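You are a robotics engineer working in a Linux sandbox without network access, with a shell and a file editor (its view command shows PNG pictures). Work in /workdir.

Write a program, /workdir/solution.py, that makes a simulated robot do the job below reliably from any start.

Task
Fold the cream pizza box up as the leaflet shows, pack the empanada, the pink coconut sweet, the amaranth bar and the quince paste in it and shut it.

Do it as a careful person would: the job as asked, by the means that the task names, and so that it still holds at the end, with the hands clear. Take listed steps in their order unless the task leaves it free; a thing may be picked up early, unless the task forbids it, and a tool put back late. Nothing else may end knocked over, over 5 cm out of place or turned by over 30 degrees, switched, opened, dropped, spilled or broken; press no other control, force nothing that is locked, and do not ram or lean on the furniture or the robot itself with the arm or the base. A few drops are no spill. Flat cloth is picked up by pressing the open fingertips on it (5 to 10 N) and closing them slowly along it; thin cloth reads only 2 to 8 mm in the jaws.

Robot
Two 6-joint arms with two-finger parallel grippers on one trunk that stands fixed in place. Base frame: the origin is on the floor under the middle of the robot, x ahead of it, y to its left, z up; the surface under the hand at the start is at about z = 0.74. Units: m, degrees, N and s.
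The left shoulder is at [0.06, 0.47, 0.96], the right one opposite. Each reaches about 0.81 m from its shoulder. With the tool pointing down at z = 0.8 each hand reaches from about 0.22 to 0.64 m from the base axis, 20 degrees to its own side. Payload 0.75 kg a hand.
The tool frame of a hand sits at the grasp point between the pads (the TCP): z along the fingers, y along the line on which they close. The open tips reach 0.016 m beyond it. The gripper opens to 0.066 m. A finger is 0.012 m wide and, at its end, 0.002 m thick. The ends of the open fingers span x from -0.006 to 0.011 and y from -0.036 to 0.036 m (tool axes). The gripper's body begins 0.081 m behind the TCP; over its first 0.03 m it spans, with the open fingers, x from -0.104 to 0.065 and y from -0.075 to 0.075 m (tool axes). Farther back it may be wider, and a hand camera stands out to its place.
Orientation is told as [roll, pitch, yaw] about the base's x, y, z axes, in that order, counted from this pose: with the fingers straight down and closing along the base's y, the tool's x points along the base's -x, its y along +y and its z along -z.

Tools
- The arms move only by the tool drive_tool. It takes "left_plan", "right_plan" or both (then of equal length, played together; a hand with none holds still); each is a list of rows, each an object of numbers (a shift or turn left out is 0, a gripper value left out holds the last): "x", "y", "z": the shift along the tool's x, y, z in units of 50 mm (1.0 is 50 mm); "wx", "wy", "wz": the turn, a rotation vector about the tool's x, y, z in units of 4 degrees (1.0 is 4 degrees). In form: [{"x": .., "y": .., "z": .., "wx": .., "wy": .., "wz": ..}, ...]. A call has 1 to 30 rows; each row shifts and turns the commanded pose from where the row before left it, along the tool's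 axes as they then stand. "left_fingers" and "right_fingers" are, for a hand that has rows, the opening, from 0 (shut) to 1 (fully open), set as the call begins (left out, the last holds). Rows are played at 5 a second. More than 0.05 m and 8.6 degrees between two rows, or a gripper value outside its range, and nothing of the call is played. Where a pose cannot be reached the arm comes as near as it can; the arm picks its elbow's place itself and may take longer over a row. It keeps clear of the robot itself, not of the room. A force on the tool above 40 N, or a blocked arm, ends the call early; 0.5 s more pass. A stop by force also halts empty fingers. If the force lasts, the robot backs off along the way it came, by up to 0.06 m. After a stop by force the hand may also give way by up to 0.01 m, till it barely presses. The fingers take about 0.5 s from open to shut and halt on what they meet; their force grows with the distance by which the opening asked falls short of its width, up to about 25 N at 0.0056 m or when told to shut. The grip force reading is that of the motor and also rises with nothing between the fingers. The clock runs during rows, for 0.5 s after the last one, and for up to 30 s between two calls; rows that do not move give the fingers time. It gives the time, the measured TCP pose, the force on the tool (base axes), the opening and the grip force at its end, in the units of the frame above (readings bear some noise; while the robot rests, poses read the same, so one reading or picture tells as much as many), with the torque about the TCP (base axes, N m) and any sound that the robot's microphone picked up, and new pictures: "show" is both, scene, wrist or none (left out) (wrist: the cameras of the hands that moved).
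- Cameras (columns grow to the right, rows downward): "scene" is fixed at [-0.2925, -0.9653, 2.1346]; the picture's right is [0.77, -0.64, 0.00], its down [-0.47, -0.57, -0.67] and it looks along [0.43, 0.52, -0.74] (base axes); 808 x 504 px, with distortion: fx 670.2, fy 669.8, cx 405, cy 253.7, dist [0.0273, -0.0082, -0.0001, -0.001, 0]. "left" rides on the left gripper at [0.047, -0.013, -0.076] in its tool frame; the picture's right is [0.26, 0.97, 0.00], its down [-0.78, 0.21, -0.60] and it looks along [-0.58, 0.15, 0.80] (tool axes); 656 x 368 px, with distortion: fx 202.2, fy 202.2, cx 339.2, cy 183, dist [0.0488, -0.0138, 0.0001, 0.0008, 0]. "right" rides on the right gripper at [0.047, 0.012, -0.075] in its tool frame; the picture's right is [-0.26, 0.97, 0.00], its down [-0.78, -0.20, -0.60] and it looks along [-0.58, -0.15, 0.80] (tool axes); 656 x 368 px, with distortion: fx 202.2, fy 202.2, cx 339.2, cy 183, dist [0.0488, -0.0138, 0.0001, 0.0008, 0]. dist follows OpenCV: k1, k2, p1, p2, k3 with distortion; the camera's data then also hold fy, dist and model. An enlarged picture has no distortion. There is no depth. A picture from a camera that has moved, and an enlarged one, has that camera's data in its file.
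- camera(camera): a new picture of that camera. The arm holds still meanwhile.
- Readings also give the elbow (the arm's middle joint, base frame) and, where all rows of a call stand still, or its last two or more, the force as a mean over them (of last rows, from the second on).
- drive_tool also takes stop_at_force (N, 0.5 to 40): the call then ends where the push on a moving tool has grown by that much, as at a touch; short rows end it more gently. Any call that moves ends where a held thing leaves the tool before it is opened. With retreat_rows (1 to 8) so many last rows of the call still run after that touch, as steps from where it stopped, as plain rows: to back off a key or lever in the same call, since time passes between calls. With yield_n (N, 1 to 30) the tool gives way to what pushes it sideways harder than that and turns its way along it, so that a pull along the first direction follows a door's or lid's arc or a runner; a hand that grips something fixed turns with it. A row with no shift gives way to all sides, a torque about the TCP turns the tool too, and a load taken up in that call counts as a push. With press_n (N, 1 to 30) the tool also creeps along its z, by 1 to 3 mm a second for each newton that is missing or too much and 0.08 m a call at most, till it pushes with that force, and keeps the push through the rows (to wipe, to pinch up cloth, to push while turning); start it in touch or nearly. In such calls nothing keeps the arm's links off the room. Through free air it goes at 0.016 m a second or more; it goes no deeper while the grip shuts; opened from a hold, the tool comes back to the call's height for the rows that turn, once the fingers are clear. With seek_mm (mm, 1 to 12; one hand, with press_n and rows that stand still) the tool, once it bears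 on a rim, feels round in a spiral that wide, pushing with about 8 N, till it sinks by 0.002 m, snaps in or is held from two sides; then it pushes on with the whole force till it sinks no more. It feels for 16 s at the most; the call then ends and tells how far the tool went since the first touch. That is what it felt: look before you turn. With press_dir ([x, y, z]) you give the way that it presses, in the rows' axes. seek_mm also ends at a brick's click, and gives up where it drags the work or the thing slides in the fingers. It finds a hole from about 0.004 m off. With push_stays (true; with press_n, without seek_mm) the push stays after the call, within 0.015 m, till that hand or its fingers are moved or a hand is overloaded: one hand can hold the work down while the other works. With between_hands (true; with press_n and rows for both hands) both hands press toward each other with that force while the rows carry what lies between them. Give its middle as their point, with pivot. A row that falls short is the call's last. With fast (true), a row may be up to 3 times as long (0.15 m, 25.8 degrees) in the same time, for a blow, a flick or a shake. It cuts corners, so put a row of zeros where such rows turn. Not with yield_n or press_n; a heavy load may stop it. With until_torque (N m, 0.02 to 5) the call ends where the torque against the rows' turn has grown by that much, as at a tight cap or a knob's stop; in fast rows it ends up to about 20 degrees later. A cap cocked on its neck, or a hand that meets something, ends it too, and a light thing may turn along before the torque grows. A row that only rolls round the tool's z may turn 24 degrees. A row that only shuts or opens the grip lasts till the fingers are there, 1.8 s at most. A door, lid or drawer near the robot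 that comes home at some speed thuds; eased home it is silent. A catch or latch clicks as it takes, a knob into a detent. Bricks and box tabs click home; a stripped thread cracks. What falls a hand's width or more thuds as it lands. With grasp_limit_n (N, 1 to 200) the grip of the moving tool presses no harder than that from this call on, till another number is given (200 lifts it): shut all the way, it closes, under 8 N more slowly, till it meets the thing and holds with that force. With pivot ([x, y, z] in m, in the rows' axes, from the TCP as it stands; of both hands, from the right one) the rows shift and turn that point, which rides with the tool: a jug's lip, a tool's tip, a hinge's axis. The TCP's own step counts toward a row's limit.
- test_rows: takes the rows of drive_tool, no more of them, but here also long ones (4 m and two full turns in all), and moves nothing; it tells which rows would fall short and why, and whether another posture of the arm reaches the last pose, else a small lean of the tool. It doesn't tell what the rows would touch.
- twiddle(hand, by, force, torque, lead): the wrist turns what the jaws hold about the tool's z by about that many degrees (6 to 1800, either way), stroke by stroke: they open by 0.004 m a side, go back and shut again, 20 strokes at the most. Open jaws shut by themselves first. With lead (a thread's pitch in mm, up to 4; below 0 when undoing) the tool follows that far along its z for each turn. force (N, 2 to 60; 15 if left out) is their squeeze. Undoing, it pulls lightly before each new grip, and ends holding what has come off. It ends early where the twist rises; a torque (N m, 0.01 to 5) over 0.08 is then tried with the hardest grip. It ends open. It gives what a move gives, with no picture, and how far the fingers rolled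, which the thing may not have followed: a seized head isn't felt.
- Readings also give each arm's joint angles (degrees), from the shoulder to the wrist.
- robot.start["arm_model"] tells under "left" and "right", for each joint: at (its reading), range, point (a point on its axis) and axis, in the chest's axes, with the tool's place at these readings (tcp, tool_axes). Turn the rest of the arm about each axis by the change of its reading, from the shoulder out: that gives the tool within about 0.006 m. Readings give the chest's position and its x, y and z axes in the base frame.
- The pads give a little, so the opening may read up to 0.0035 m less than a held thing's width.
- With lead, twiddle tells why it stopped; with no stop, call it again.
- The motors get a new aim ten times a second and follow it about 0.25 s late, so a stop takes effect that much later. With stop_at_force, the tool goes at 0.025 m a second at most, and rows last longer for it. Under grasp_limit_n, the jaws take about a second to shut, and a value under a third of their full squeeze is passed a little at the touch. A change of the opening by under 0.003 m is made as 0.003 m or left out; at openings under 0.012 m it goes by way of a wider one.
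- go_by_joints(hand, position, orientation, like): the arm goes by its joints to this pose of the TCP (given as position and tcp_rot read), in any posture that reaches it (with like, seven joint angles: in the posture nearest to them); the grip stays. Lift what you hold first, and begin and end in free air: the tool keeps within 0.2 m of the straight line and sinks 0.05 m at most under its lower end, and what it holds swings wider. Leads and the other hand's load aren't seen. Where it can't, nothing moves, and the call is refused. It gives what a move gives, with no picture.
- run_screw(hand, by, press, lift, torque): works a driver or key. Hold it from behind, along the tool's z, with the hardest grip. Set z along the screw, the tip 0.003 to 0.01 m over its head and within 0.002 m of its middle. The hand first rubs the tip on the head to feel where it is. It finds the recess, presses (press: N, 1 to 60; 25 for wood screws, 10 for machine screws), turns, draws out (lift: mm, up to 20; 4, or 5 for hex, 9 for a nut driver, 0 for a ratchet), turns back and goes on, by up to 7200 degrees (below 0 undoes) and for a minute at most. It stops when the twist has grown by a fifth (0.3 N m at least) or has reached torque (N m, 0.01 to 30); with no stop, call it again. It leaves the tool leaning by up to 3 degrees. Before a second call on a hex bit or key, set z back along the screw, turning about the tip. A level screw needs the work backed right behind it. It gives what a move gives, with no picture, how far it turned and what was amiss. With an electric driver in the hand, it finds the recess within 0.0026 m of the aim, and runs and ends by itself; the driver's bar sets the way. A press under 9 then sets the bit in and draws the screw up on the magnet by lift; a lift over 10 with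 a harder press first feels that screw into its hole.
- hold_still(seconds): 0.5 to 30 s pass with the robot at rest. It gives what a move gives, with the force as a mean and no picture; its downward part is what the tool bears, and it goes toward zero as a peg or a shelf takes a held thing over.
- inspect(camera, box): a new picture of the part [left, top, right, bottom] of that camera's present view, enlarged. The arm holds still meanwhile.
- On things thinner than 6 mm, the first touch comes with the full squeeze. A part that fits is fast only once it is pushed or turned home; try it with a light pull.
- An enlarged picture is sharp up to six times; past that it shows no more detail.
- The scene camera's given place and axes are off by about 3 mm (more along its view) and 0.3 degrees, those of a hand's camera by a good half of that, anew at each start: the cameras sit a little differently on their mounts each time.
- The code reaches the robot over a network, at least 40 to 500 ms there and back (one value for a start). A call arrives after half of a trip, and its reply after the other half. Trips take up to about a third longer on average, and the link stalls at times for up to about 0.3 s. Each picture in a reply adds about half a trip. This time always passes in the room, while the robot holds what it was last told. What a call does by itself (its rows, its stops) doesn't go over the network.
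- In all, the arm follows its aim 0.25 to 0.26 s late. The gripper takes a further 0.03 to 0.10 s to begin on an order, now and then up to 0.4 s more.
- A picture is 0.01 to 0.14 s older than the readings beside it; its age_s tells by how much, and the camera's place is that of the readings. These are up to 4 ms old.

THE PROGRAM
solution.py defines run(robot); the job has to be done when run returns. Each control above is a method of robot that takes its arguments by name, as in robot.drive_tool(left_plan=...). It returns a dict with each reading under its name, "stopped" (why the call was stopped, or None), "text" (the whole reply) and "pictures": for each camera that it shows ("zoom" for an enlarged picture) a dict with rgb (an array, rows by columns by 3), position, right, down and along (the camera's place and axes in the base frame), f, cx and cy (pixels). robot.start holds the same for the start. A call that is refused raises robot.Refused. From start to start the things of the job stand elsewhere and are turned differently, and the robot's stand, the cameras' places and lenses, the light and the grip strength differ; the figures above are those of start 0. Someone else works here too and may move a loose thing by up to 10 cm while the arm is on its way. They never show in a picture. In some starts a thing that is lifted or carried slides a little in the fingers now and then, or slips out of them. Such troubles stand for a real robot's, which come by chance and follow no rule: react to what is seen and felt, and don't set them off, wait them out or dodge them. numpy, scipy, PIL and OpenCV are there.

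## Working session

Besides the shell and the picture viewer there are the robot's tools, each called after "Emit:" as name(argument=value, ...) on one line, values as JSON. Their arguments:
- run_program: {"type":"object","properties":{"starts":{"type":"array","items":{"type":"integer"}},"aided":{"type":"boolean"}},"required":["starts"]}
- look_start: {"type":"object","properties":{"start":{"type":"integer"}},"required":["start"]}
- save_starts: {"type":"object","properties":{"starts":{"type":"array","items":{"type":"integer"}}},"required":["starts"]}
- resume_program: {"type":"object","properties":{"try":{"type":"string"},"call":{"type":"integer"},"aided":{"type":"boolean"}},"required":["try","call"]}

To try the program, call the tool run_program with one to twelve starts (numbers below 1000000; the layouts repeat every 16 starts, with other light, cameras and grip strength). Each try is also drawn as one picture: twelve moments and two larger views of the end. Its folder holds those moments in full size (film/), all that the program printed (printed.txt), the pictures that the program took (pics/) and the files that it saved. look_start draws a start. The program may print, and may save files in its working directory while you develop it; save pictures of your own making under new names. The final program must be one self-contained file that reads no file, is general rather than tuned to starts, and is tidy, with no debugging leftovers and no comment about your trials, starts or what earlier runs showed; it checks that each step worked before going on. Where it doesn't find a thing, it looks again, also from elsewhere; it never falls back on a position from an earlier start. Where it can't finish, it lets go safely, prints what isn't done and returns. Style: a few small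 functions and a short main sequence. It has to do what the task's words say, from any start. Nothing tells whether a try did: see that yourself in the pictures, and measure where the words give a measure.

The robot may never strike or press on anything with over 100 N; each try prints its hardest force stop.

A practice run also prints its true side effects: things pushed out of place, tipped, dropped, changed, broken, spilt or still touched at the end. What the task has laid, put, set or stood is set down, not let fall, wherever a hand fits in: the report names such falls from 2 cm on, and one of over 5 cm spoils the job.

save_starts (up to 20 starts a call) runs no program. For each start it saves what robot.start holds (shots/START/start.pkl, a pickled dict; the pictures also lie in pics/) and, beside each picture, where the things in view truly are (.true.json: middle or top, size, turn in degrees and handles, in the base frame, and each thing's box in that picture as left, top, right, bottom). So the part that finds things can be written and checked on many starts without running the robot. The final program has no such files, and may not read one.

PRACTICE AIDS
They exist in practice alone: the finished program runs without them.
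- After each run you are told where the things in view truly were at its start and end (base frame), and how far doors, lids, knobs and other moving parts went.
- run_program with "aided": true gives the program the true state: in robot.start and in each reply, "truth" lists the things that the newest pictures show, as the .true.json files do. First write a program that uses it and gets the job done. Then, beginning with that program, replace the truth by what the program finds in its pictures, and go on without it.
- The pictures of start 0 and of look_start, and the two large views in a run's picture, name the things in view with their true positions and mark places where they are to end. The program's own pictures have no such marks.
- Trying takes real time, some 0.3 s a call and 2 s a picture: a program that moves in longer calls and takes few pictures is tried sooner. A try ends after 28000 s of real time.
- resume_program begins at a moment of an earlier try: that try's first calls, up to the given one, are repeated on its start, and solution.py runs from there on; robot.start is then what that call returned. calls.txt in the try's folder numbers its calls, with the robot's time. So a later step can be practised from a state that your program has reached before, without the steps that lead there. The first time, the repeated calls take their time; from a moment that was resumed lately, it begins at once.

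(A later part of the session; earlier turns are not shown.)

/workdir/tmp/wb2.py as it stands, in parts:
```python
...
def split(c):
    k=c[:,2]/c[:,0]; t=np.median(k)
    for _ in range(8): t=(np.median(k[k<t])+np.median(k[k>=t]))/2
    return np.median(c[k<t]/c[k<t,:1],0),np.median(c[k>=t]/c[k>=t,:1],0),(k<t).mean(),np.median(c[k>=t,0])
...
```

```bash
cd /workdir && cat src/dev.py src/x_slip.py b.sh ed.py; cat lgs.sh tr.sh; cat tmp/iw.py; ls runs | tail -30
```

```text
# ================================================================ development hooks
import os, pickle, sys, time
np.set_printoptions(precision=1, suppress=True, linewidth=250)
LOG = open('log.txt', 'a')
def log(*a): print(*a, file=LOG, flush=True)
SH = dict(zip(NAMES, '- FW WT IW BW LID LF SL FL BL WL SR FR BR WR'.split()))
D = dict(truth={}, fresh=set(), G=None, n=0, time=0, T=None, said=np.zeros(len(NAMES)))
RESCUE, RESCUE_FOOD, STOP, MISHAPS = False, False, None, 2
def tname(n): return 'cream pizza box ' + {'flap': 'lid flap', 'left wing': 'left lid wing', 'right wing': 'right lid wing'}.get(n, n)
def where(skip=('look', 'perceive', 'confirm', 'approach', 'inspect', 'bend', '<lambda>', 'run', 'call', 'play', 'move', 'travel', 'send', 'dump', 'note', 'wait')):
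    f, out = sys._getframe(1), []
    while f:
        c = f.f_code.co_name
        if f.f_code.co_filename == where.__code__.co_filename and c not in skip and not c.startswith('dev_'):
            k = f.f_locals.get('name', f.f_locals.get('wall', '')) if len(out) == 0 else ''
            out.append(c + (':' + SH.get(k, k)[:4] if isinstance(k, str) and k else ''))
        f = f.f_back
    return out[0] if out else ''
class Spy:
    def __init__(s, robot): s.robot, s.start, s.Refused = robot, robot.start, robot.Refused; s.note(robot.start)
    def note(s, r):
        D['time'] = r.get('time', D['time']); D['reply'] = r
        T = {t['name']: t for t in r.get('truth', [])}
        D['truth'].update(T); D['fresh'] |= set(T)
        if 'cream pizza box' in T:
            b = T['cream pizza box']; yaw = np.radians(b['yaw'])
            A, B = [(0, 0)], [b['centre'][:2]]
            for n, p in {'left side': (-81.5, 0), 'right side': (81.5, 0), 'front wall': (0, -86.5), 'back wall': (0, 86.7)}.items():
                if tname(n) in T: A.append(p); B.append(T[tname(n)]['pivot'][:2])
            A, B = np.array(A), 1000 * np.array(B); a, c = A - A.mean(0), B - B.mean(0)
            if len(A) > 2: yaw = np.clip(np.arctan2((a[:, 0] * c[:, 1] - a[:, 1] * c[:, 0]).sum(), (a * c).sum()), yaw - .0087, yaw + .0087)
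            R = turn(Z, np.degrees(yaw)); D['T'] = pose(np.r_[B.mean(0) - R[:2, :2] @ A.mean(0), TABLE], R)
        if r.get('stopped'): log('  STOP', where(), r['stopped'][:70])
        for l in r.get('text', '').split('\n'):
            if 'heard' in l or 'short' in l: log('  TEXT', D['time'], l[:160])
    def __getattr__(s, n):
        def dev_call(**k):
            try: r = getattr(s.robot, n)(**k)
            except s.Refused as e: log('  REFUSED', where(), str(e)[:200]); raise
            s.note(r); return r
        return dev_call
def true_angles(): return np.array([D['truth'].get(tname(n), {}).get('now', 0.) for n in NAMES])
def said(every=False):
    A = true_angles(); s = ' '.join('%s%d' % (SH[n], round(a)) for n, a, o in zip(NAMES, A, D['said']) if abs(a - o) > 2.5 or every and abs(a) > 2)
    D['said'] = np.where(np.abs(A - D['said']) > 2.5, A, D['said']); return s
TRACE = open('trace.txt', 'a')
call0 = Arm.call
def dev_traced(arm, control, **k):
    out = call0(arm, control, **k); r = D['reply']; f = sys._getframe(1)
    while f.f_code.co_name in ('call', 'play', 'move', 'travel', 'send', 'wait', 'dev_traced'): f = f.f_back
    s = '%6.1f %s:%d %s%s' % (r['time'], where(), f.f_lineno, arm.hand[0], {'drive_tool': len(k.get(arm.hand + '_plan', [])), 'go_by_joints': 'J'}.get(control, 'W'))
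    if D['T'] is not None and D['G'] is not None:
        B = inv(D['G'] @ D['T']); I = lambda v: ','.join('%.0f' % x for x in v); P = lambda v: '%.0f,%.0f,%.1f' % tuple(v)
        A = true_angles(); old = D.get('traced', 0 * A); D['traced'] = np.where(np.abs(A - old) > 1, A, old); b = np.r_[D['T'][:2, 3], heading(D['T'])]
        s += ' +[%s] -[%s] w%.1f g%.0f F[%s]' % (P(apply(B, arm.tip(1))), P(apply(B, arm.tip(-1))), arm.width, r[arm.hand + '_grasp_force'], I(r[arm.hand + '_ft_force']))
        s += ' |F|%.0f/%.0f ' % tuple(np.linalg.norm(r[a.hand + '_ft_force']) for a in (arm, arm.other))
        s += ' '.join('%s%d' % (SH[n], round(a)) for n, a, o in zip(NAMES, A, old) if abs(a - o) > 1)
        if np.abs((b - D.get('box', 0 * b)) / [1.5, 1.5, 1]).max() > 1: s += ' box' + I(b); D['box'] = b
    print(s, out[:40], file=TRACE, flush=True); return out
Arm.call = dev_traced
view0 = Arm.view
def dev_view(arm):
    p = arm.robot.camera(camera=arm.hand)['pictures'][arm.hand]; C = arm.T @ inv(arm.fk(arm.q))
    v = View(p, arm.gains, C, arm.mount); D.setdefault('views', []).append(((p, arm.gains, C, arm.mount), arm.hand, arm.q, arm.width)); return v
Arm.view = dev_view
def dump(kind, **k):
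    os.makedirs('data', exist_ok=True); D['n'] += 1
    pickle.dump(dict(k, views=D['views'], true=D['T'], G=D['G'], A=true_angles(), fresh=np.array([tname(n) in D['fresh'] for n in NAMES]), truth=D['truth'], tag=where()), open('data/%03d_%s.pkl' % (D['n'], kind), 'wb'))
perceive0 = perceive
def dev_look(arm, real):
    D['views'], D['fresh'] = [], set(); prior = real.copy()
    found, box = perceive0(arm, real); ok = found > 0.35
    dump('look', prior=prior.__dict__, args=((), {}))
    if D['T'] is None: log(D['n'], where(), '%.2f' % found); return found, box
    T, A = D['G'] @ D['T'], true_angles(); fresh = np.array([tname(n) in D['fresh'] for n in NAMES])
    e, da = untwist(inv(T) @ box.T)[[0, 1, 5]], (box.angles - A) * fresh
    bad = not ok or np.abs(e / [3, 3, 1.7]).max() > 1 or np.abs(da).max() > 6
    moved = untwist(inv(prior.T) @ T)[[0, 1, 5]]; s = said()
    if bad or s or np.abs(moved / [5, 5, 2.5]).max() > 1:
        log(D['n'], where(), s, *(['moved %s' % moved.round().astype(int)] if np.abs(moved / [5, 5, 2.5]).max() > 1 else []),
            *(['| OFF' if ok else '| LOST %.2f' % found, e.round().astype(int), *['%s%+d' % (SH[n], d) for n, d in zip(NAMES, da) if abs(d) > 6]] if bad else []))
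    return found, box
perceive = dev_look
locate0 = locate
def true_food(food):
    t = D['truth'].get(food.name)
    return None if t is None else D['G'] @ pose([1000 * t['centre'][0], 1000 * t['centre'][1], 1000 * t['foot_top_z'][0]], turn(Z, t['yaw']))
def dev_locate(view, food, near, reach):
    D['views'] = D['views'][-1:]; score, _ = spot(view, food, near, reach); T = locate0(view, food, near, reach); R = true_food(food)
    dump('food', food=food.name, near=near, reach=reach)
    if R is None: log(D['n'], where(), food.name[:4], '%.2f' % score, None if T is None else T[:3, 3].round()); return T
    e = None if T is None else untwist(inv(R) @ T)[[0, 1, 2, 5]]
    if e is not None: e[3] = (e[3] + 90) % 180 - 90 if food.symmetry > 1 else 0
    if (e is None) != (where() == 'packed' and np.abs(apply(inv(D['G'] @ D['T']), R[:3, 3])).max() > 80) or e is not None and np.abs(e / [4, 4, 4, 6]).max() > 1 or where() == 'packed' and score > .2: log(D['n'], where(), food.name[:4], '%.2f' % score, None if e is None else e.round().astype(int), apply(inv(D['G'] @ D['T']), R[:3, 3]).round().astype(int), round(heading(R)))
    return R if RESCUE_FOOD and food.name in D['fresh'] and (e is None or np.abs(e / [5, 8, 4, 8]).max() > 1) else T
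locate = dev_locate
take0, put0 = take, put
def dev_take(arm, *a): T = take0(arm, *a); log('  BLOCKED' if T is None else '  width %.1f z %.1f' % (arm.width, apply(T, TIP)[2] - TABLE)); return T
take = dev_take
calibrate0 = calibrate
def dev_calibrate(arm, box, play, *a):
    D['views'] = []; before = box.T
    try: calibrate0(arm, box, play, *a)
    finally:
        dump('cal', before=before, play=play, start={k: v for k, v in arm.robot.start.items() if k != 'truth'})
        if D['T'] is not None and play > 5: D['G'] = box.T @ inv(D['T'])
        log('cal', arm.hand, arm.offsets, untwist(arm.mount), *([untwist(inv(D['T']) @ box.T)[[0, 1, 5]]] if D['T'] is not None else []))
calibrate = dev_calibrate
def zoom(robot, box, half=130):
    c = D['scene']; v = apply(box.T, [0, 0, 20]) / 1000 - c['position']; z = v @ c['along']
    u, w, h = c['cx'] + c['f'] * (v @ c['right']) / z, c['cy'] + c['f'] * (v @ c['down']) / z, c['f'] * half / 1000 / z
    robot.inspect(camera='scene', box=[int(max(0, u - h * 1.6)), int(max(0, w - h)), int(min(808, u + h * 1.6)), int(min(504, w + h))])
def mark(name, left, right, box):
    left.robot.camera(camera='scene'); r = left.robot.hold_still(seconds=0.5)
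    log('MARK', name, r['time'], *([D['T'][:2, 3].round(), round(heading(D['T'])), said(True)] if D['T'] is not None else []), time.strftime('%M:%S'))
    state = dict(name=name, arms=[{k: v for k, v in a.__dict__.items() if k not in ('robot', 'other')} for a in (left, right)], box=box.__dict__, D={k: v for k, v in D.items() if k not in ('views', 'reply')})
    pickle.dump(state, open('/workdir/tmp/marks/%.1f_%.4f.pkl' % (r['time'], r['left_position'][0]), 'wb'))
def resumed(robot):
    s = robot.start
    off = lambda f: abs(float(f.split('_')[0]) - s['time']) + 1000 * abs(float(f.split('_')[1][:-4]) - s['left_position'][0])
    f = min(os.listdir('/workdir/tmp/marks'), key=off); assert off(f) < 1.5, f
    m = pickle.load(open('/workdir/tmp/marks/' + f, 'rb')); D.update(m['D'])
    left, right, box = Arm.__new__(Arm), Arm.__new__(Arm), Box(np.eye(4)); box.__dict__.update(m['box'])
    for a, b, d in zip((left, right), (right, left), m['arms']): a.__dict__.update(dict(calibrated=True), **d, robot=robot, other=b)
    return left, right, box, m['name']
def run(robot):
    robot = Spy(robot); names = [s.__name__ for s, _ in STEPS]; first = 0
    if robot.start['time'] > 0:
        left, right, box, name = resumed(robot); first = names.index(name) + 1
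    else:
        left, right = Arm(robot, 'left'), Arm(robot, 'right'); left.other, right.other = right, left
        box = Box(on_table(430, 100)); D['scene'] = {k: v for k, v in robot.start['pictures']['scene'].items() if k != 'rgb'}
    def dev_step(step):
        def dev_wrapped(*a):
            try: step(*a)
            except Mishap as e:
                import traceback
                zoom(robot, box); robot.camera(camera='scene')
                log('MISHAP', e, '<'.join('%s:%d' % (f.name, f.lineno) for f in traceback.extract_tb(e.__traceback__)[:0:-1] if f.name not in ('require', '<lambda>') and f.name[:4] != 'dev_'), said(True))
                D['mishaps'] = D.get('mishaps', 0) + 1
                if D['mishaps'] > MISHAPS: raise StopIteration
                raise
        dev_wrapped.__name__ = step.__name__
        if step.__name__ == 'calibrate_left': globals()['calibrate_left'] = dev_wrapped
        return dev_wrapped
    for step, _ in STEPS[first:]:
        try:
            if not attempt(dev_step(step), left, right, box): return log('FAILED', step.__name__)
        except StopIteration: return log('FAILED', step.__name__)
        mark(step.__name__, left, right, box)
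        if step.__name__ == STOP: break
    else: withdraw(left, right); robot.camera(camera='scene'); log('END', said(True))
    zoom(robot, box)
mark0 = mark
def mark(name, left, right, box):
    mark0(name, left, right, box)
    if name == 'pack' and D['T'] is not None: log('FOODS', *['%s %s y%d t%d;' % (f.name[:4], apply(inv(D['G'] @ D['T']), true_food(f)[:3, 3]).round().astype(int), D['truth'][f.name]['yaw'], D['truth'][f.name]['tilt']) for f in FOODS])

import random
put1, SLIPPED = put, set()
def put(arm, box, food):
    if food.name not in SLIPPED and holding(arm):
        SLIPPED.add(food.name)
        rng = random.Random(int(D['time']))
        k = D.setdefault('k0', rng.sample([1, 2, 2, 3], 4))[[f.name for f in FOODS].index(food.name)]
        at = lambda z, v=None: grasp(food, seat(box, food, z, v), heading(box.T) + 90)
        inside = food.top[:, 0].max() - 59
        if k == 1: path = [blend(arm.goal, at(39, -145), rng.uniform(0.6, 1))]
        if k == 2: path = [at(39, -145), at(67, -140), at(67, rng.uniform(-135, inside))]
        if k == 3: path = [at(39, -145), at(67, -140), at(67, inside), at(47, inside), blend(at(47, inside), at(47), rng.uniform(0, 0.5))]
        arm.move(path, step=18)
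        s = apply(inv(box.T), apply(arm.T, TIP)).round()
        arm.move(arm.goal, grip=arm.width + 9, rest=3)
        arm.move(arm.goal, grip=0, limit=4, rest=5)
        arm.view(); arm.robot.camera(camera='scene'); t = D['truth'].get(food.name)
        log('INJECT', k, food.name[:4], s, 'FELL', apply(inv(D['G'] @ D['T']), true_food(food)[:3, 3]).round(), t['yaw'], t['tilt'], 'width %.0f' % arm.width)
        return
    return put1(arm, box, food)
#!/bin/bash
# ./b.sh [dev [extra.py]] -> solution.py
cd /workdir/src; F="$(ls [1-8]_*.py)"; [ -n "$1" ] && F="$F dev.py $2"; cat $F > ../solution.py; python3 -m py_compile ../solution.py; date +%T
def sub(p,*pairs):
    p=p if p.endswith('.py') else p+'.py'
    s=open('/workdir/src/'+p).read()
    for a,b in zip(pairs[::2],pairs[1::2]):
        assert s.count(a)==1,(p,a,s.count(a)); s=s.replace(a,b)
    open('/workdir/src/'+p,'w').write(s)
def between(p,a,b,new):
    p=p if p.endswith('.py') else p+'.py'
    s=open('/workdir/src/'+p).read(); i=s.index(a); j=s.index(b,i) if b else len(s)
    open('/workdir/src/'+p,'w').write(s[:i]+new+s[j:])
#!/bin/bash
# ./lgs.sh RUN [regex] -> the lines of note in all logs of a run
cd /workdir; for D in runs/$1_*/; do echo "== $D"; grep -E "${2:-MISHAP|FAILED|STOP|REFUSED|LOST|TEXT|MARK shut|^cal}" $D/log.txt | cut -c1-${3:-170}; grep -A12 Traceback $D/printed.txt | tail -3; done
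#!/bin/bash
# tr.sh RUNDIR regex
grep -E "$2" /workdir/runs/$1/trace.txt | awk '!/ lJ | rJ /' | sed -E 's/^ *[0-9.]+ [a-z_]+//; s/stopped in row.*/STOP/; s/ \|F\|[0-9]+\// H/' | cut -c1-140
"""iw.py RUNS: the squeeze steps of each crimp of a panel"""
import re,glob,sys
P=sys.argv[1]
for r in sorted(sum([glob.glob('/workdir/runs/%s_start*'%a) for a in sys.argv[2:]],[])):
    L=[l for l in open(r+'/trace.txt') if 'crimp:'+P in l and not re.search(r' [lr]J ',l)]
    out=[]; st={'WT':0,'IW':0}; cur=None
    for l in L:
        for k,v in re.findall(r'(WT|IW)(-?\d+)',l.split('|F|')[1]): st[k]=int(v)
        m=re.search(r' [lr](\w+) \+\[(\S+)\] -\[(\S+)\] w([\d.]+) g(\d+) .*\|F\|(\d+)/(\d+)',l); n=m[1]; a=[float(x) for x in m[2].split(',')]; b=[float(x) for x in m[3].split(',')]
        if n=='6' and b[2]<12 and a[2]<7 and int(m[6])>12: cur=['%d/%d z%.1f'%(-a[1]-100,-b[1]-100,b[2])]; out.append(cur); mx=0
        elif cur is not None and n=='W': cur.append('>%d,%d F%d'%(st['WT'],st['IW'],mx)); cur=None
        elif cur is not None: cur.append('%d%s'%(-a[1]-100,'!' if int(m[5])<2 else '')); mx=max(mx,int(m[6]))
    print(r.split('/')[-1].replace('_start','.'),' | '.join(' '.join(c) for c in out))
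074_start52
074_start54
074_start55
074_start57
074_start58
074_start61
074_start63
075_start64
075_start65
075_start66
075_start67
075_start68
075_start69
075_start70
075_start71
075_start72
075_start73
075_start74
075_start75
076_start72
077_start76
077_start77
077_start78
077_start79
077_start80
077_start81
077_start82
077_start83
077_start84
077_start85
```

```bash
cd /workdir && python3 tmp/iw.py IW 074 075 077 | cut -c1-260; diff tmp/src_075b/6_fold.py src/6_fold.py
```

```text
074.24 34/91 z1.9 34 34 34 >8,38 F36 | 29/88 z3.2 29 29 29 >2,67 F32
074.48 33/94 z1.4 33 33 32 >8,40 F38 | 30/87 z2.7 30 33 33 >4,62 F37
074.52 31/90 z1.3 31 31 31 >8,41 F34 | 29/87 z2.6 29 31 31 >4,63 F32
074.54 35/95 z1.0 34 34 34 >10,35 F34 | 32/88 z2.0 31 31 31 >5,58 F32 | 29/86 z2.4 30 31 31 >4,64 F31
074.55 32/92 z2.1 32 32 32 >7,42 F35 | 29/86 z3.1 28 29 29 >2,70 F29
074.57 33/95 z2.1 33 33 33 >8,40 F37 | 31/87 z2.8 31 31 31 >2,65 F34
074.58 31/93 z1.7 31 31 31 >8,42 F35 | 29/87 z2.6 29 29 29 >2,69 F33
074.61 33/95 z1.7 34 33 32! >0,6 F27 | 32/90 z2.5 32 31 31 >7,47 F31 | 28/85 z3.3 28 28 28 >7,67 F26
074.63 34/90 z1.9 34 34 38 >6,39 F33 | 30/87 z3.1 29 32 32 >2,65 F34
075.64 34/90 z1.9 33 33 33 >0,12 F39 | 30/89 z3.0 30 30 40 >9,45 F32 | 27/86 z3.6 27 28
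075.65 35/92 z1.2 35 35 36 >8,36 F33 | 30/89 z2.1 29 29 29 >4,63 F26
075.66 33/93 z1.8 33 32 33 >9,38 F30 | 29/87 z2.5 29 29 30 >3,65 F33
075.67 34/90 z1.4 34 35 36 >8,37 F38 | 30/88 z2.7 30 30 31 >3,63 F34
075.68 33/90 z1.3 33 36 37 >6,39 F38 | 29/87 z2.3 29 30 32 >3,62 F34
075.69 34/91 z0.7 34 34 34 >9,36 F36 | 29/88 z1.8 29 32 32 >4,60 F29
075.70 34/90 z0.9 33 33 34 >9,38 F32 | 30/88 z2.0 30 31 33 >3,62 F36
075.71 33/91 z2.0 34 34 34 >8,39 F37 | 29/87 z3.4 29 30 30 >4,64 F32
075.72 33/90 z1.7 32 32 34 >7,41 F38 | 30/87 z3.0 29 30 32 >3,65 F35
075.73 34/91 z1.6 34 34 34 >8,38 F36 | 30/87 z2.7 29 30 32 >3,63 F33
075.74 33/92 z1.3 32 32 32 >8,39 F29 | 30/87 z2.4 30 30 30 >2,65 F32
075.75 32/94 z1.6 31 31 32 >9,39 F29 | 31/87 z2.4 30 30 29 >2,66 F36
077.76 33/90 z1.5 33 39 39 >8,36 F28 | 29/88 z2.0 32 36 39 >6,55 F31
077.77 35/90 z2.0 35 39 39 >8,36 F28 | 31/88 z3.1 31 36 37 >6,54 F29
077.78 33/96 z1.6 34 34! 36! >0,0 F21 | 31/91 z2.1 31 30 37 >26,16 F24 | 31/89 z2.4 30 32 37 >34,18 F35 | 28/86 z3.2 30 34 37 >40,21 F31
077.79 33/93 z1.6 35 39 38 >7,38 F30 | 29/87 z2.8 31 34 38 >4,56 F33
077.80 34/91 z2.1 34 38 38 >7,38 F28 | 29/87 z2.9 30 35 38 >7,53 F33
077.81 35/93 z1.2 36 39 39 >6,37 F24 | 31/88 z2.1 34 36 39 >9,50 F30
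077.82 33/90 z1.8 33 38 37 >11,33 F25 | 29/89 z2.4 32 38 30! 28! 27! 28! | 28/87 z2.3 35 38 39 >8,52 F32
077.83 34/93 z1.8 34 39 39 >7,38 F31 | 31/88 z2.8 31 34 39 >6,54 F29
077.84 34/91 z1.5 34 39 39 >8,36 F27 | 30/88 z2.9 30 36 39 >5,54 F30
077.85 34/93 z0.5 35 39! 38! >0,0 F19 | 30/90 z2.1 30 37 37 >12,31 F26 | 30/89 z1.8 34 38 38 >7,49 F29
```

```bash
cd /workdir && ./tr.sh 075_start72 'crimp:IW' | head -30; ./tr.sh 077_start79 'roll_front' | head -50
```

```text
:IW:732 r14 +[-1,-127,85.9] -[-1,-193,82.7] w66.0 g0 F[-8,-9,2] H12  
:IW:736 r3 +[-2,-129,15.6] -[-1,-195,12.4] w66.0 g0 F[2,3,4] H12  box395,49,-0 
:IW:893 r3 +[-2,-130,4.5] -[-2,-196,1.5] w66.0 g0 F[-3,-2,8] H11  
:IW:894 r1 +[-1,-130,4.5] -[-1,-196,1.6] w65.8 g0 F[2,3,19] H11  
:IW:897 r6 +[-1,-133,4.2] -[-2,-190,1.7] w57.5 g11 F[-8,-13,22] H12  
:IW:897 r4 +[-1,-132,4.4] -[-2,-188,14.4] w56.8 g10 F[-8,-14,20] H13 WT7 IW8 
:IW:897 r4 +[-1,-132,4.6] -[-2,-183,26.8] w55.7 g11 F[-10,-19,24] H11 WT14 IW16 
:IW:897 r4 +[-1,-134,4.6] -[-1,-175,36.6] w52.2 g9 F[-15,-26,24] H11 WT10 IW38 
:IW:899 rW +[-2,-134,4.5] -[-2,-175,36.1] w51.5 g10 F[-2,-6,23] H13 WT7 IW41 
:IW:903 r5 +[-1,-133,4.3] -[-1,-185,24.8] w56.4 g0 F[7,8,8] H14 WT1 IW17 
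:IW:904 r2 +[-1,-131,7.4] -[-1,-189,30.1] w62.4 g0 F[10,14,-6] H14  
:IW:907 r5 +[-3,-123,51.1] -[-3,-185,74.7] w66.0 g0 F[0,-1,-7] H12  
:IW:909 r4 +[-4,-204,72.4] -[-4,-266,95.9] w66.0 g0 F[9,11,-6] H13  
:IW:743 r1 +[-4,-205,72.8] -[-4,-267,96.3] w66.0 g0 F[9,11,-4] H12  
:IW:732 r6 +[-2,-129,83.5] -[-2,-195,82.2] w66.0 g0 F[8,10,-4] H12  
:IW:736 r3 +[-1,-129,28.0] -[-1,-195,26.3] w66.0 g0 F[1,2,4] H12  
:IW:893 r5 +[-2,-129,4.1] -[-1,-195,2.7] w65.8 g0 F[-4,-4,6] H12  
:IW:894 r1 +[-1,-129,3.9] -[-2,-195,2.4] w65.9 g0 F[-4,-6,17] H10  
:IW:897 r6 +[-1,-130,4.0] -[-2,-187,3.0] w57.5 g8 F[-7,-10,20] H11  
:IW:897 r4 +[-1,-129,4.3] -[-2,-184,14.9] w55.9 g9 F[-7,-12,17] H11 WT4 IW30 
:IW:897 r4 +[-1,-130,4.8] -[-1,-178,26.0] w52.2 g9 F[-13,-19,21] H10 WT8 IW43 
:IW:897 r4 +[-0,-132,5.2] -[-1,-169,34.1] w47.4 g9 F[-14,-24,21] H13 WT4 IW63 
:IW:899 rW +[-1,-132,5.1] -[-1,-169,33.9] w47.2 g8 F[-12,-23,19] H12 WT3 IW65 
:IW:903 r3 +[-1,-132,4.2] -[-1,-179,28.8] w53.5 g0 F[6,6,11] H13 IW45 
:IW:903 r3 +[-1,-132,4.4] -[-1,-185,20.8] w55.3 g0 F[6,5,8] H13 WT1 IW34 
:IW:904 r2 +[-1,-130,4.9] -[-0,-188,22.8] w60.3 g0 F[3,5,-6] H14  
:IW:907 r6 +[-6,-121,61.6] -[-6,-184,81.0] w66.0 g0 F[1,-1,-6] H13  
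:IW:909 r4 +[-5,-200,72.9] -[-5,-264,92.3] w66.0 g0 F[8,11,-4] H13  
:IW:743 r1 +[-5,-202,73.3] -[-5,-265,92.7] w66.0 g0 F[8,12,-5] H12  
:732 r16 +[-3,-119,122.8] -[-3,-176,89.9] w65.9 g0 F[-7,-7,2] H18  
:736 r2 +[-4,-118,74.9] -[-4,-175,41.9] w65.9 g0 F[2,2,4] H17  
:1030 r11 +[-2,-82,35.0] -[-2,-139,2.2] w65.9 g1 F[-8,-7,5] H18  
:1031 r17 +[-0,-36,79.6] -[-1,-93,46.2] w65.9 g1 F[-9,-12,-0] H19 FW84 SL80 FL88 SR82 FR88 
:1032 rW +[-0,-34,81.0] -[-0,-91,47.4] w65.9 g0 F[-5,-6,-1] H19 FW87 
:1033 r13 +[51,-65,67.1] -[51,-114,23.2] w65.9 g0 F[-8,-4,4] H18 FW50 FL79 FR81 
:1034 r6 +[53,-41,86.4] -[53,-90,41.5] w65.9 g0 F[-9,-9,2] H19 FW88 SL78 FL89 SR81 FR89 
:1039 r4 +[53,-55,77.4] -[53,-88,47.3] w44.6 g1 F[5,2,-0] H5 FW91 FL92 FR92 box387,29,2 STOP
:732 r16 +[-5,-98,122.3] -[-5,-153,90.4] w64.1 g0 F[-8,-8,3] H19  
:736 r1 +[-4,-99,104.7] -[-5,-154,72.5] w64.1 g0 F[2,2,4] H19  
:1030 r11 +[-3,-64,64.2] -[-3,-119,32.2] w64.1 g0 F[-10,-8,3] H18  
:1031 r17 +[1,-35,83.9] -[1,-91,51.0] w64.4 g1 F[-10,-11,3] H19 FW87 FL89 
:1032 rW +[1,-33,84.0] -[1,-88,51.0] w64.4 g0 F[-4,-6,2] H20 FW90 
:1033 r13 +[50,-66,65.2] -[50,-114,22.5] w64.1 g0 F[-11,-5,4] H20 FW51 FL79 
:1034 r6 +[52,-42,83.3] -[51,-90,39.5] w64.4 g1 F[-10,-9,0] H20 FW89 FL89 SR80 
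:1039 r4 +[52,-55,74.9] -[51,-88,44.7] w45.0 g1 F[6,1,-1] H5 FW91 FL93 STOP
:732 r16 +[-3,-98,121.7] -[-4,-154,89.7] w64.4 g0 F[-9,-8,3] H16  
:736 r1 +[-3,-98,104.8] -[-3,-154,72.8] w64.4 g0 F[1,1,4] H18  
:1030 r11 +[-4,-63,64.2] -[-4,-119,31.9] w64.4 g0 F[-8,-8,4] H18  
:1031 r17 +[2,-34,83.8] -[2,-90,50.8] w64.8 g1 F[-10,-11,2] H18 FW87 FL89 
:1032 rW +[2,-33,84.1] -[1,-88,51.0] w64.8 g1 F[-3,-6,2] H19 FW89 
:1033 r13 +[50,-66,65.9] -[50,-114,23.1] w64.4 g0 F[-10,-6,4] H18 FW51 FL79 
:1034 r6 +[52,-41,84.0] -[52,-89,40.0] w65.2 g2 F[-11,-10,1] H18 FW89 FL90 
:1039 r4 +[52,-57,65.6] -[52,-93,41.1] w44.3 g0 F[-10,-10,3] H18 FW83 FL88 
:1039 r6 +[52,-53,54.4] -[51,-93,40.8] w41.8 g2 F[-10,-9,7] H18 FW88 WT2 IW96 SL80 FL94 
:1039 r5 +[50,-60,34.9] -[49,-96,29.5] w36.7 g2 F[-10,-8,6] H18 FW90 WT9 IW123 SL84 FL90 SR84 
:1039 r3 +[50,-62,31.3] -[49,-95,29.7] w33.1 g2 F[-10,-9,11] H19 WT16 
:1039 r3 +[49,-65,22.5] -[49,-93,22.2] w28.1 g3 F[-9,-7,10] H19 WT26 IW126 SL86 SR86 
:1039 r2 +[48,-70,16.3] -[48,-94,16.1] w23.4 g3 F[15,21,3] H17 WT38 
:1039 r2 +[47,-72,18.0] -[48,-91,18.1] w19.8 g2 F[-2,1,-1] H17 WT42 IW124 box384,22,2 
:1039 r2 +[47,-73,17.9] -[47,-88,18.0] w14.8 g5 F[3,8,0] H17 WT45 SL87 SR87 
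:1041 r7 +[47,-80,16.8] -[48,-88,16.9] w8.3 g20 F[-15,-12,6] H18 WT58 IW122 
:1045 r4 +[48,-80,16.0] -[48,-88,16.6] w8.6 g14 F[-13,-12,12] H18 WT59 IW120 
```

```bash
cd /workdir && grep -E "MISHAP|STOP|TEXT" runs/077_start82/log.txt | cut -c1-250; ./tr.sh 077_start82 'crimp:IW' | sed -n 15,32p; cat tmp/d5.py; cat > tmp/cg.py <<'E'
"""grip reading at the end of each crimp against the true angle reached"""
import re,glob,sys
for P in ('SR','SL','WR','LF','WL','IW'):
    out=[]
    for r in sorted(sum([glob.glob('/workdir/runs/%s_start*'%a) for a in sys.argv[1:]],[])):
        L=[l for l in open(r+'/trace.txt') if 'crimp:'+P in l and not re.search(r' [lr]J ',l)]
        a=0; prev=None; first=None
        for l in L:
            ln=int(re.search(r'crimp:\w+:(\d+)',l)[1]); g=int(re.search(r' g(\d+)',l)[1])
            m=re.search(P+r'(-?\d+)',l.split('|F|')[1])
            if prev and prev[0]==prev[3]==first and ln!=prev[0]: out.append('%d/%d'%(prev[1],prev[2]))
            if m: a=int(m[1])
            if prev and prev[0]==ln and first is None and ln>880 and ' r' in l or prev and prev[0]==ln and first is None and ln>880: first=ln
            prev=(ln,g,a,prev[0] if prev else 0)
    print(P,' '.join(out))
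E
python3 tmp/cg.py 074 075 077
```

```text
MISHAP the right hand cannot reach there joints:163<move:239<crimp:898<bend:1402<fold_front_ears:1442 WT9 IW33 SL77 FL-8 BL66 SR75 FR-14 BR65
  STOP roll_front stopped in row 3 (right hand): the held thing left the tool; the comma
  TEXT 757.6 heard: click, click
:IW:732 r6 +[-1,-129,85.4] -[-1,-195,83.7] w66.1 g0 F[8,10,-5] H13  
:IW:736 r3 +[1,-129,24.8] -[0,-195,23.2] w66.1 g0 F[2,2,4] H12  
:IW:894 r4 +[0,-128,5.8] -[0,-194,3.7] w66.1 g0 F[1,2,4] H13  
:IW:895 r1 +[-0,-128,4.5] -[-1,-194,2.1] w66.1 g0 F[4,5,16] H11  
:IW:898 r6 +[-1,-129,4.3] -[-2,-189,2.4] w59.8 g9 F[-0,-4,16] H12  
:IW:898 r4 +[-1,-132,4.6] -[-2,-187,15.5] w56.3 g9 F[-6,-8,19] H11 WT6 IW23 
:IW:898 r4 +[-1,-138,4.3] -[-2,-183,25.3] w49.7 g11 F[-11,-12,23] H9 WT9 IW32 
:IW:732 r14 +[-2,-130,83.5] -[-2,-196,81.8] w66.1 g0 F[-7,-11,3] H17  
:IW:736 r3 +[-0,-128,26.3] -[-0,-194,24.7] w66.1 g0 F[2,3,5] H15  
:IW:894 r4 +[0,-127,6.3] -[0,-194,4.2] w66.1 g0 F[2,3,4] H16  
:IW:895 r1 +[-0,-128,4.5] -[-1,-194,2.4] w66.1 g0 F[4,6,18] H14  
:IW:898 r6 +[-0,-128,4.1] -[-2,-187,2.3] w59.2 g9 F[-0,-2,18] H15  
:IW:898 r4 +[-1,-135,4.8] -[-2,-185,14.6] w51.8 g6 F[-5,-10,18] H15 WT6 IW26 
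:IW:898 r4 +[-1,-138,4.9] -[-2,-181,24.7] w47.9 g4 F[-10,-12,19] H15 WT10 IW35 
:IW:898 r4 +[-0,-139,5.2] -[-2,-175,33.1] w45.5 g5 F[-15,-18,22] H14 WT9 IW51 
:IW:901 rW +[-0,-139,5.1] -[-1,-174,33.3] w45.5 g4 F[-14,-17,22] H16 WT8 IW52 
:IW:905 r3 +[-0,-138,4.5] -[-0,-183,29.4] w51.8 g0 F[6,5,11] H16 WT1 IW25 box396,56,1 
:IW:905 r3 +[-1,-138,4.3] -[-1,-190,22.0] w54.6 g0 F[7,4,10] H17  
__name__='x'
exec(open('/workdir/dry.py').read())
import os
class S: pass
for r in sorted(glob.glob('/workdir/runs/07[57]_start*')):
    d=pickle.load(open(sorted(glob.glob(r+'/data/*_cal.pkl'))[-1],'rb')); S.start=d['start']
    t=[l for l in open(r+'/log.txt') if l.startswith('MARK fold_sides')][0].split()[2]
    m=pickle.load(open(glob.glob('/workdir/tmp/marks/%.1f_*'%float(t))[0],'rb'))
    a=Arm.__new__(Arm); a.__dict__.update(m['arms'][1])
    H=crease(Box(FRONT_PLACE),'inner wall'); out=[]
    for pitch,roll in ((12,37),(12,33),(17,37)):
        try: out.append(a.joints(finger(H,-12,3+1.2+1.2,-roll,-1,-26,pitch))[1].round(1))
        except Mishap: out.append('X')
    print(r[-11:],S.start['chest position'],a.pivots[1].round(),a.high[1],untwist(a.base).round(1)[:3],a.offsets.round(1),*out)
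SR 0/9 0/5 6/55 10/35 10/34 11/34 10/36 10/36 0/4 9/35 0/0 7/28 7/48 0/10 6/34 10/34 0/2 0/11 0/10 0/2 7/32 8/35 0/3 10/30 8/32 10/36 10/35 9/35 0/11 0/7 10/47 0/7 8/58 0/4 9/33 9/32 0/7 8/47 10/33 9/33 0/5 6/51 7/33
SL 10/33 9/34 10/34 10/34 0/7 9/57 10/34 9/35 10/34 9/31 10/35 9/34 10/34 0/6 8/55 0/7 9/54 9/35 10/33 9/32 9/33 10/34 10/34 10/34 11/34 6/30 0/0 0/0 9/35 10/35 10/34 8/29 7/35 9/35 10/33 9/33
WR 10/34 10/33 10/34 10/35 11/33 10/35 9/34 10/36 11/33 9/32 10/33 9/34 9/33 12/33 9/33 10/35 7/31 10/33 10/36 10/34 10/34 10/35 11/35 10/34 11/32 0/10 10/34 12/35 10/34 10/34
LF 8/34 10/35 9/34 10/35 12/33 10/33 9/33 10/34 11/34 10/35 10/34 9/34 10/34 9/32 10/33 9/34 11/33 10/32 10/34 10/34 10/34 12/34 9/32 12/34 11/34 8/32 10/34 12/34 9/33 10/35
WL 0/0 9/31 10/36 10/34 10/35 11/35 0/0 9/31 9/34 10/33 12/35 0/0 0/9 10/35 10/35 12/34 6/32 10/36 10/34 11/32 11/35 10/32 10/35 10/34 11/33 11/33 12/35 11/35 10/33 0/0 10/29 11/34 10/34 10/34
IW 9/36 8/64 9/37 8/58 9/38 8/61 9/32 9/56 3/64 10/39 8/66 9/36 8/62 10/40 8/66 0/6 8/43 3/67 12/36 9/63 8/34 7/45 8/32 8/61 9/36 8/62 10/34 9/61 11/35 9/59 8/33 9/58 9/35 8/58 10/37 8/61 9/38 9/63 9/35 8/61 9/37 9/62 10/36 8/65 11/34 8/53 10/33 9/50 0/0 8/15 8/18 8/21 11/36 8/55 12/36 5/52 12/35 3/50 10/30 11/32 5/51 11/36 9/53 10/34 9/53 0/0 7/28 8/47
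```

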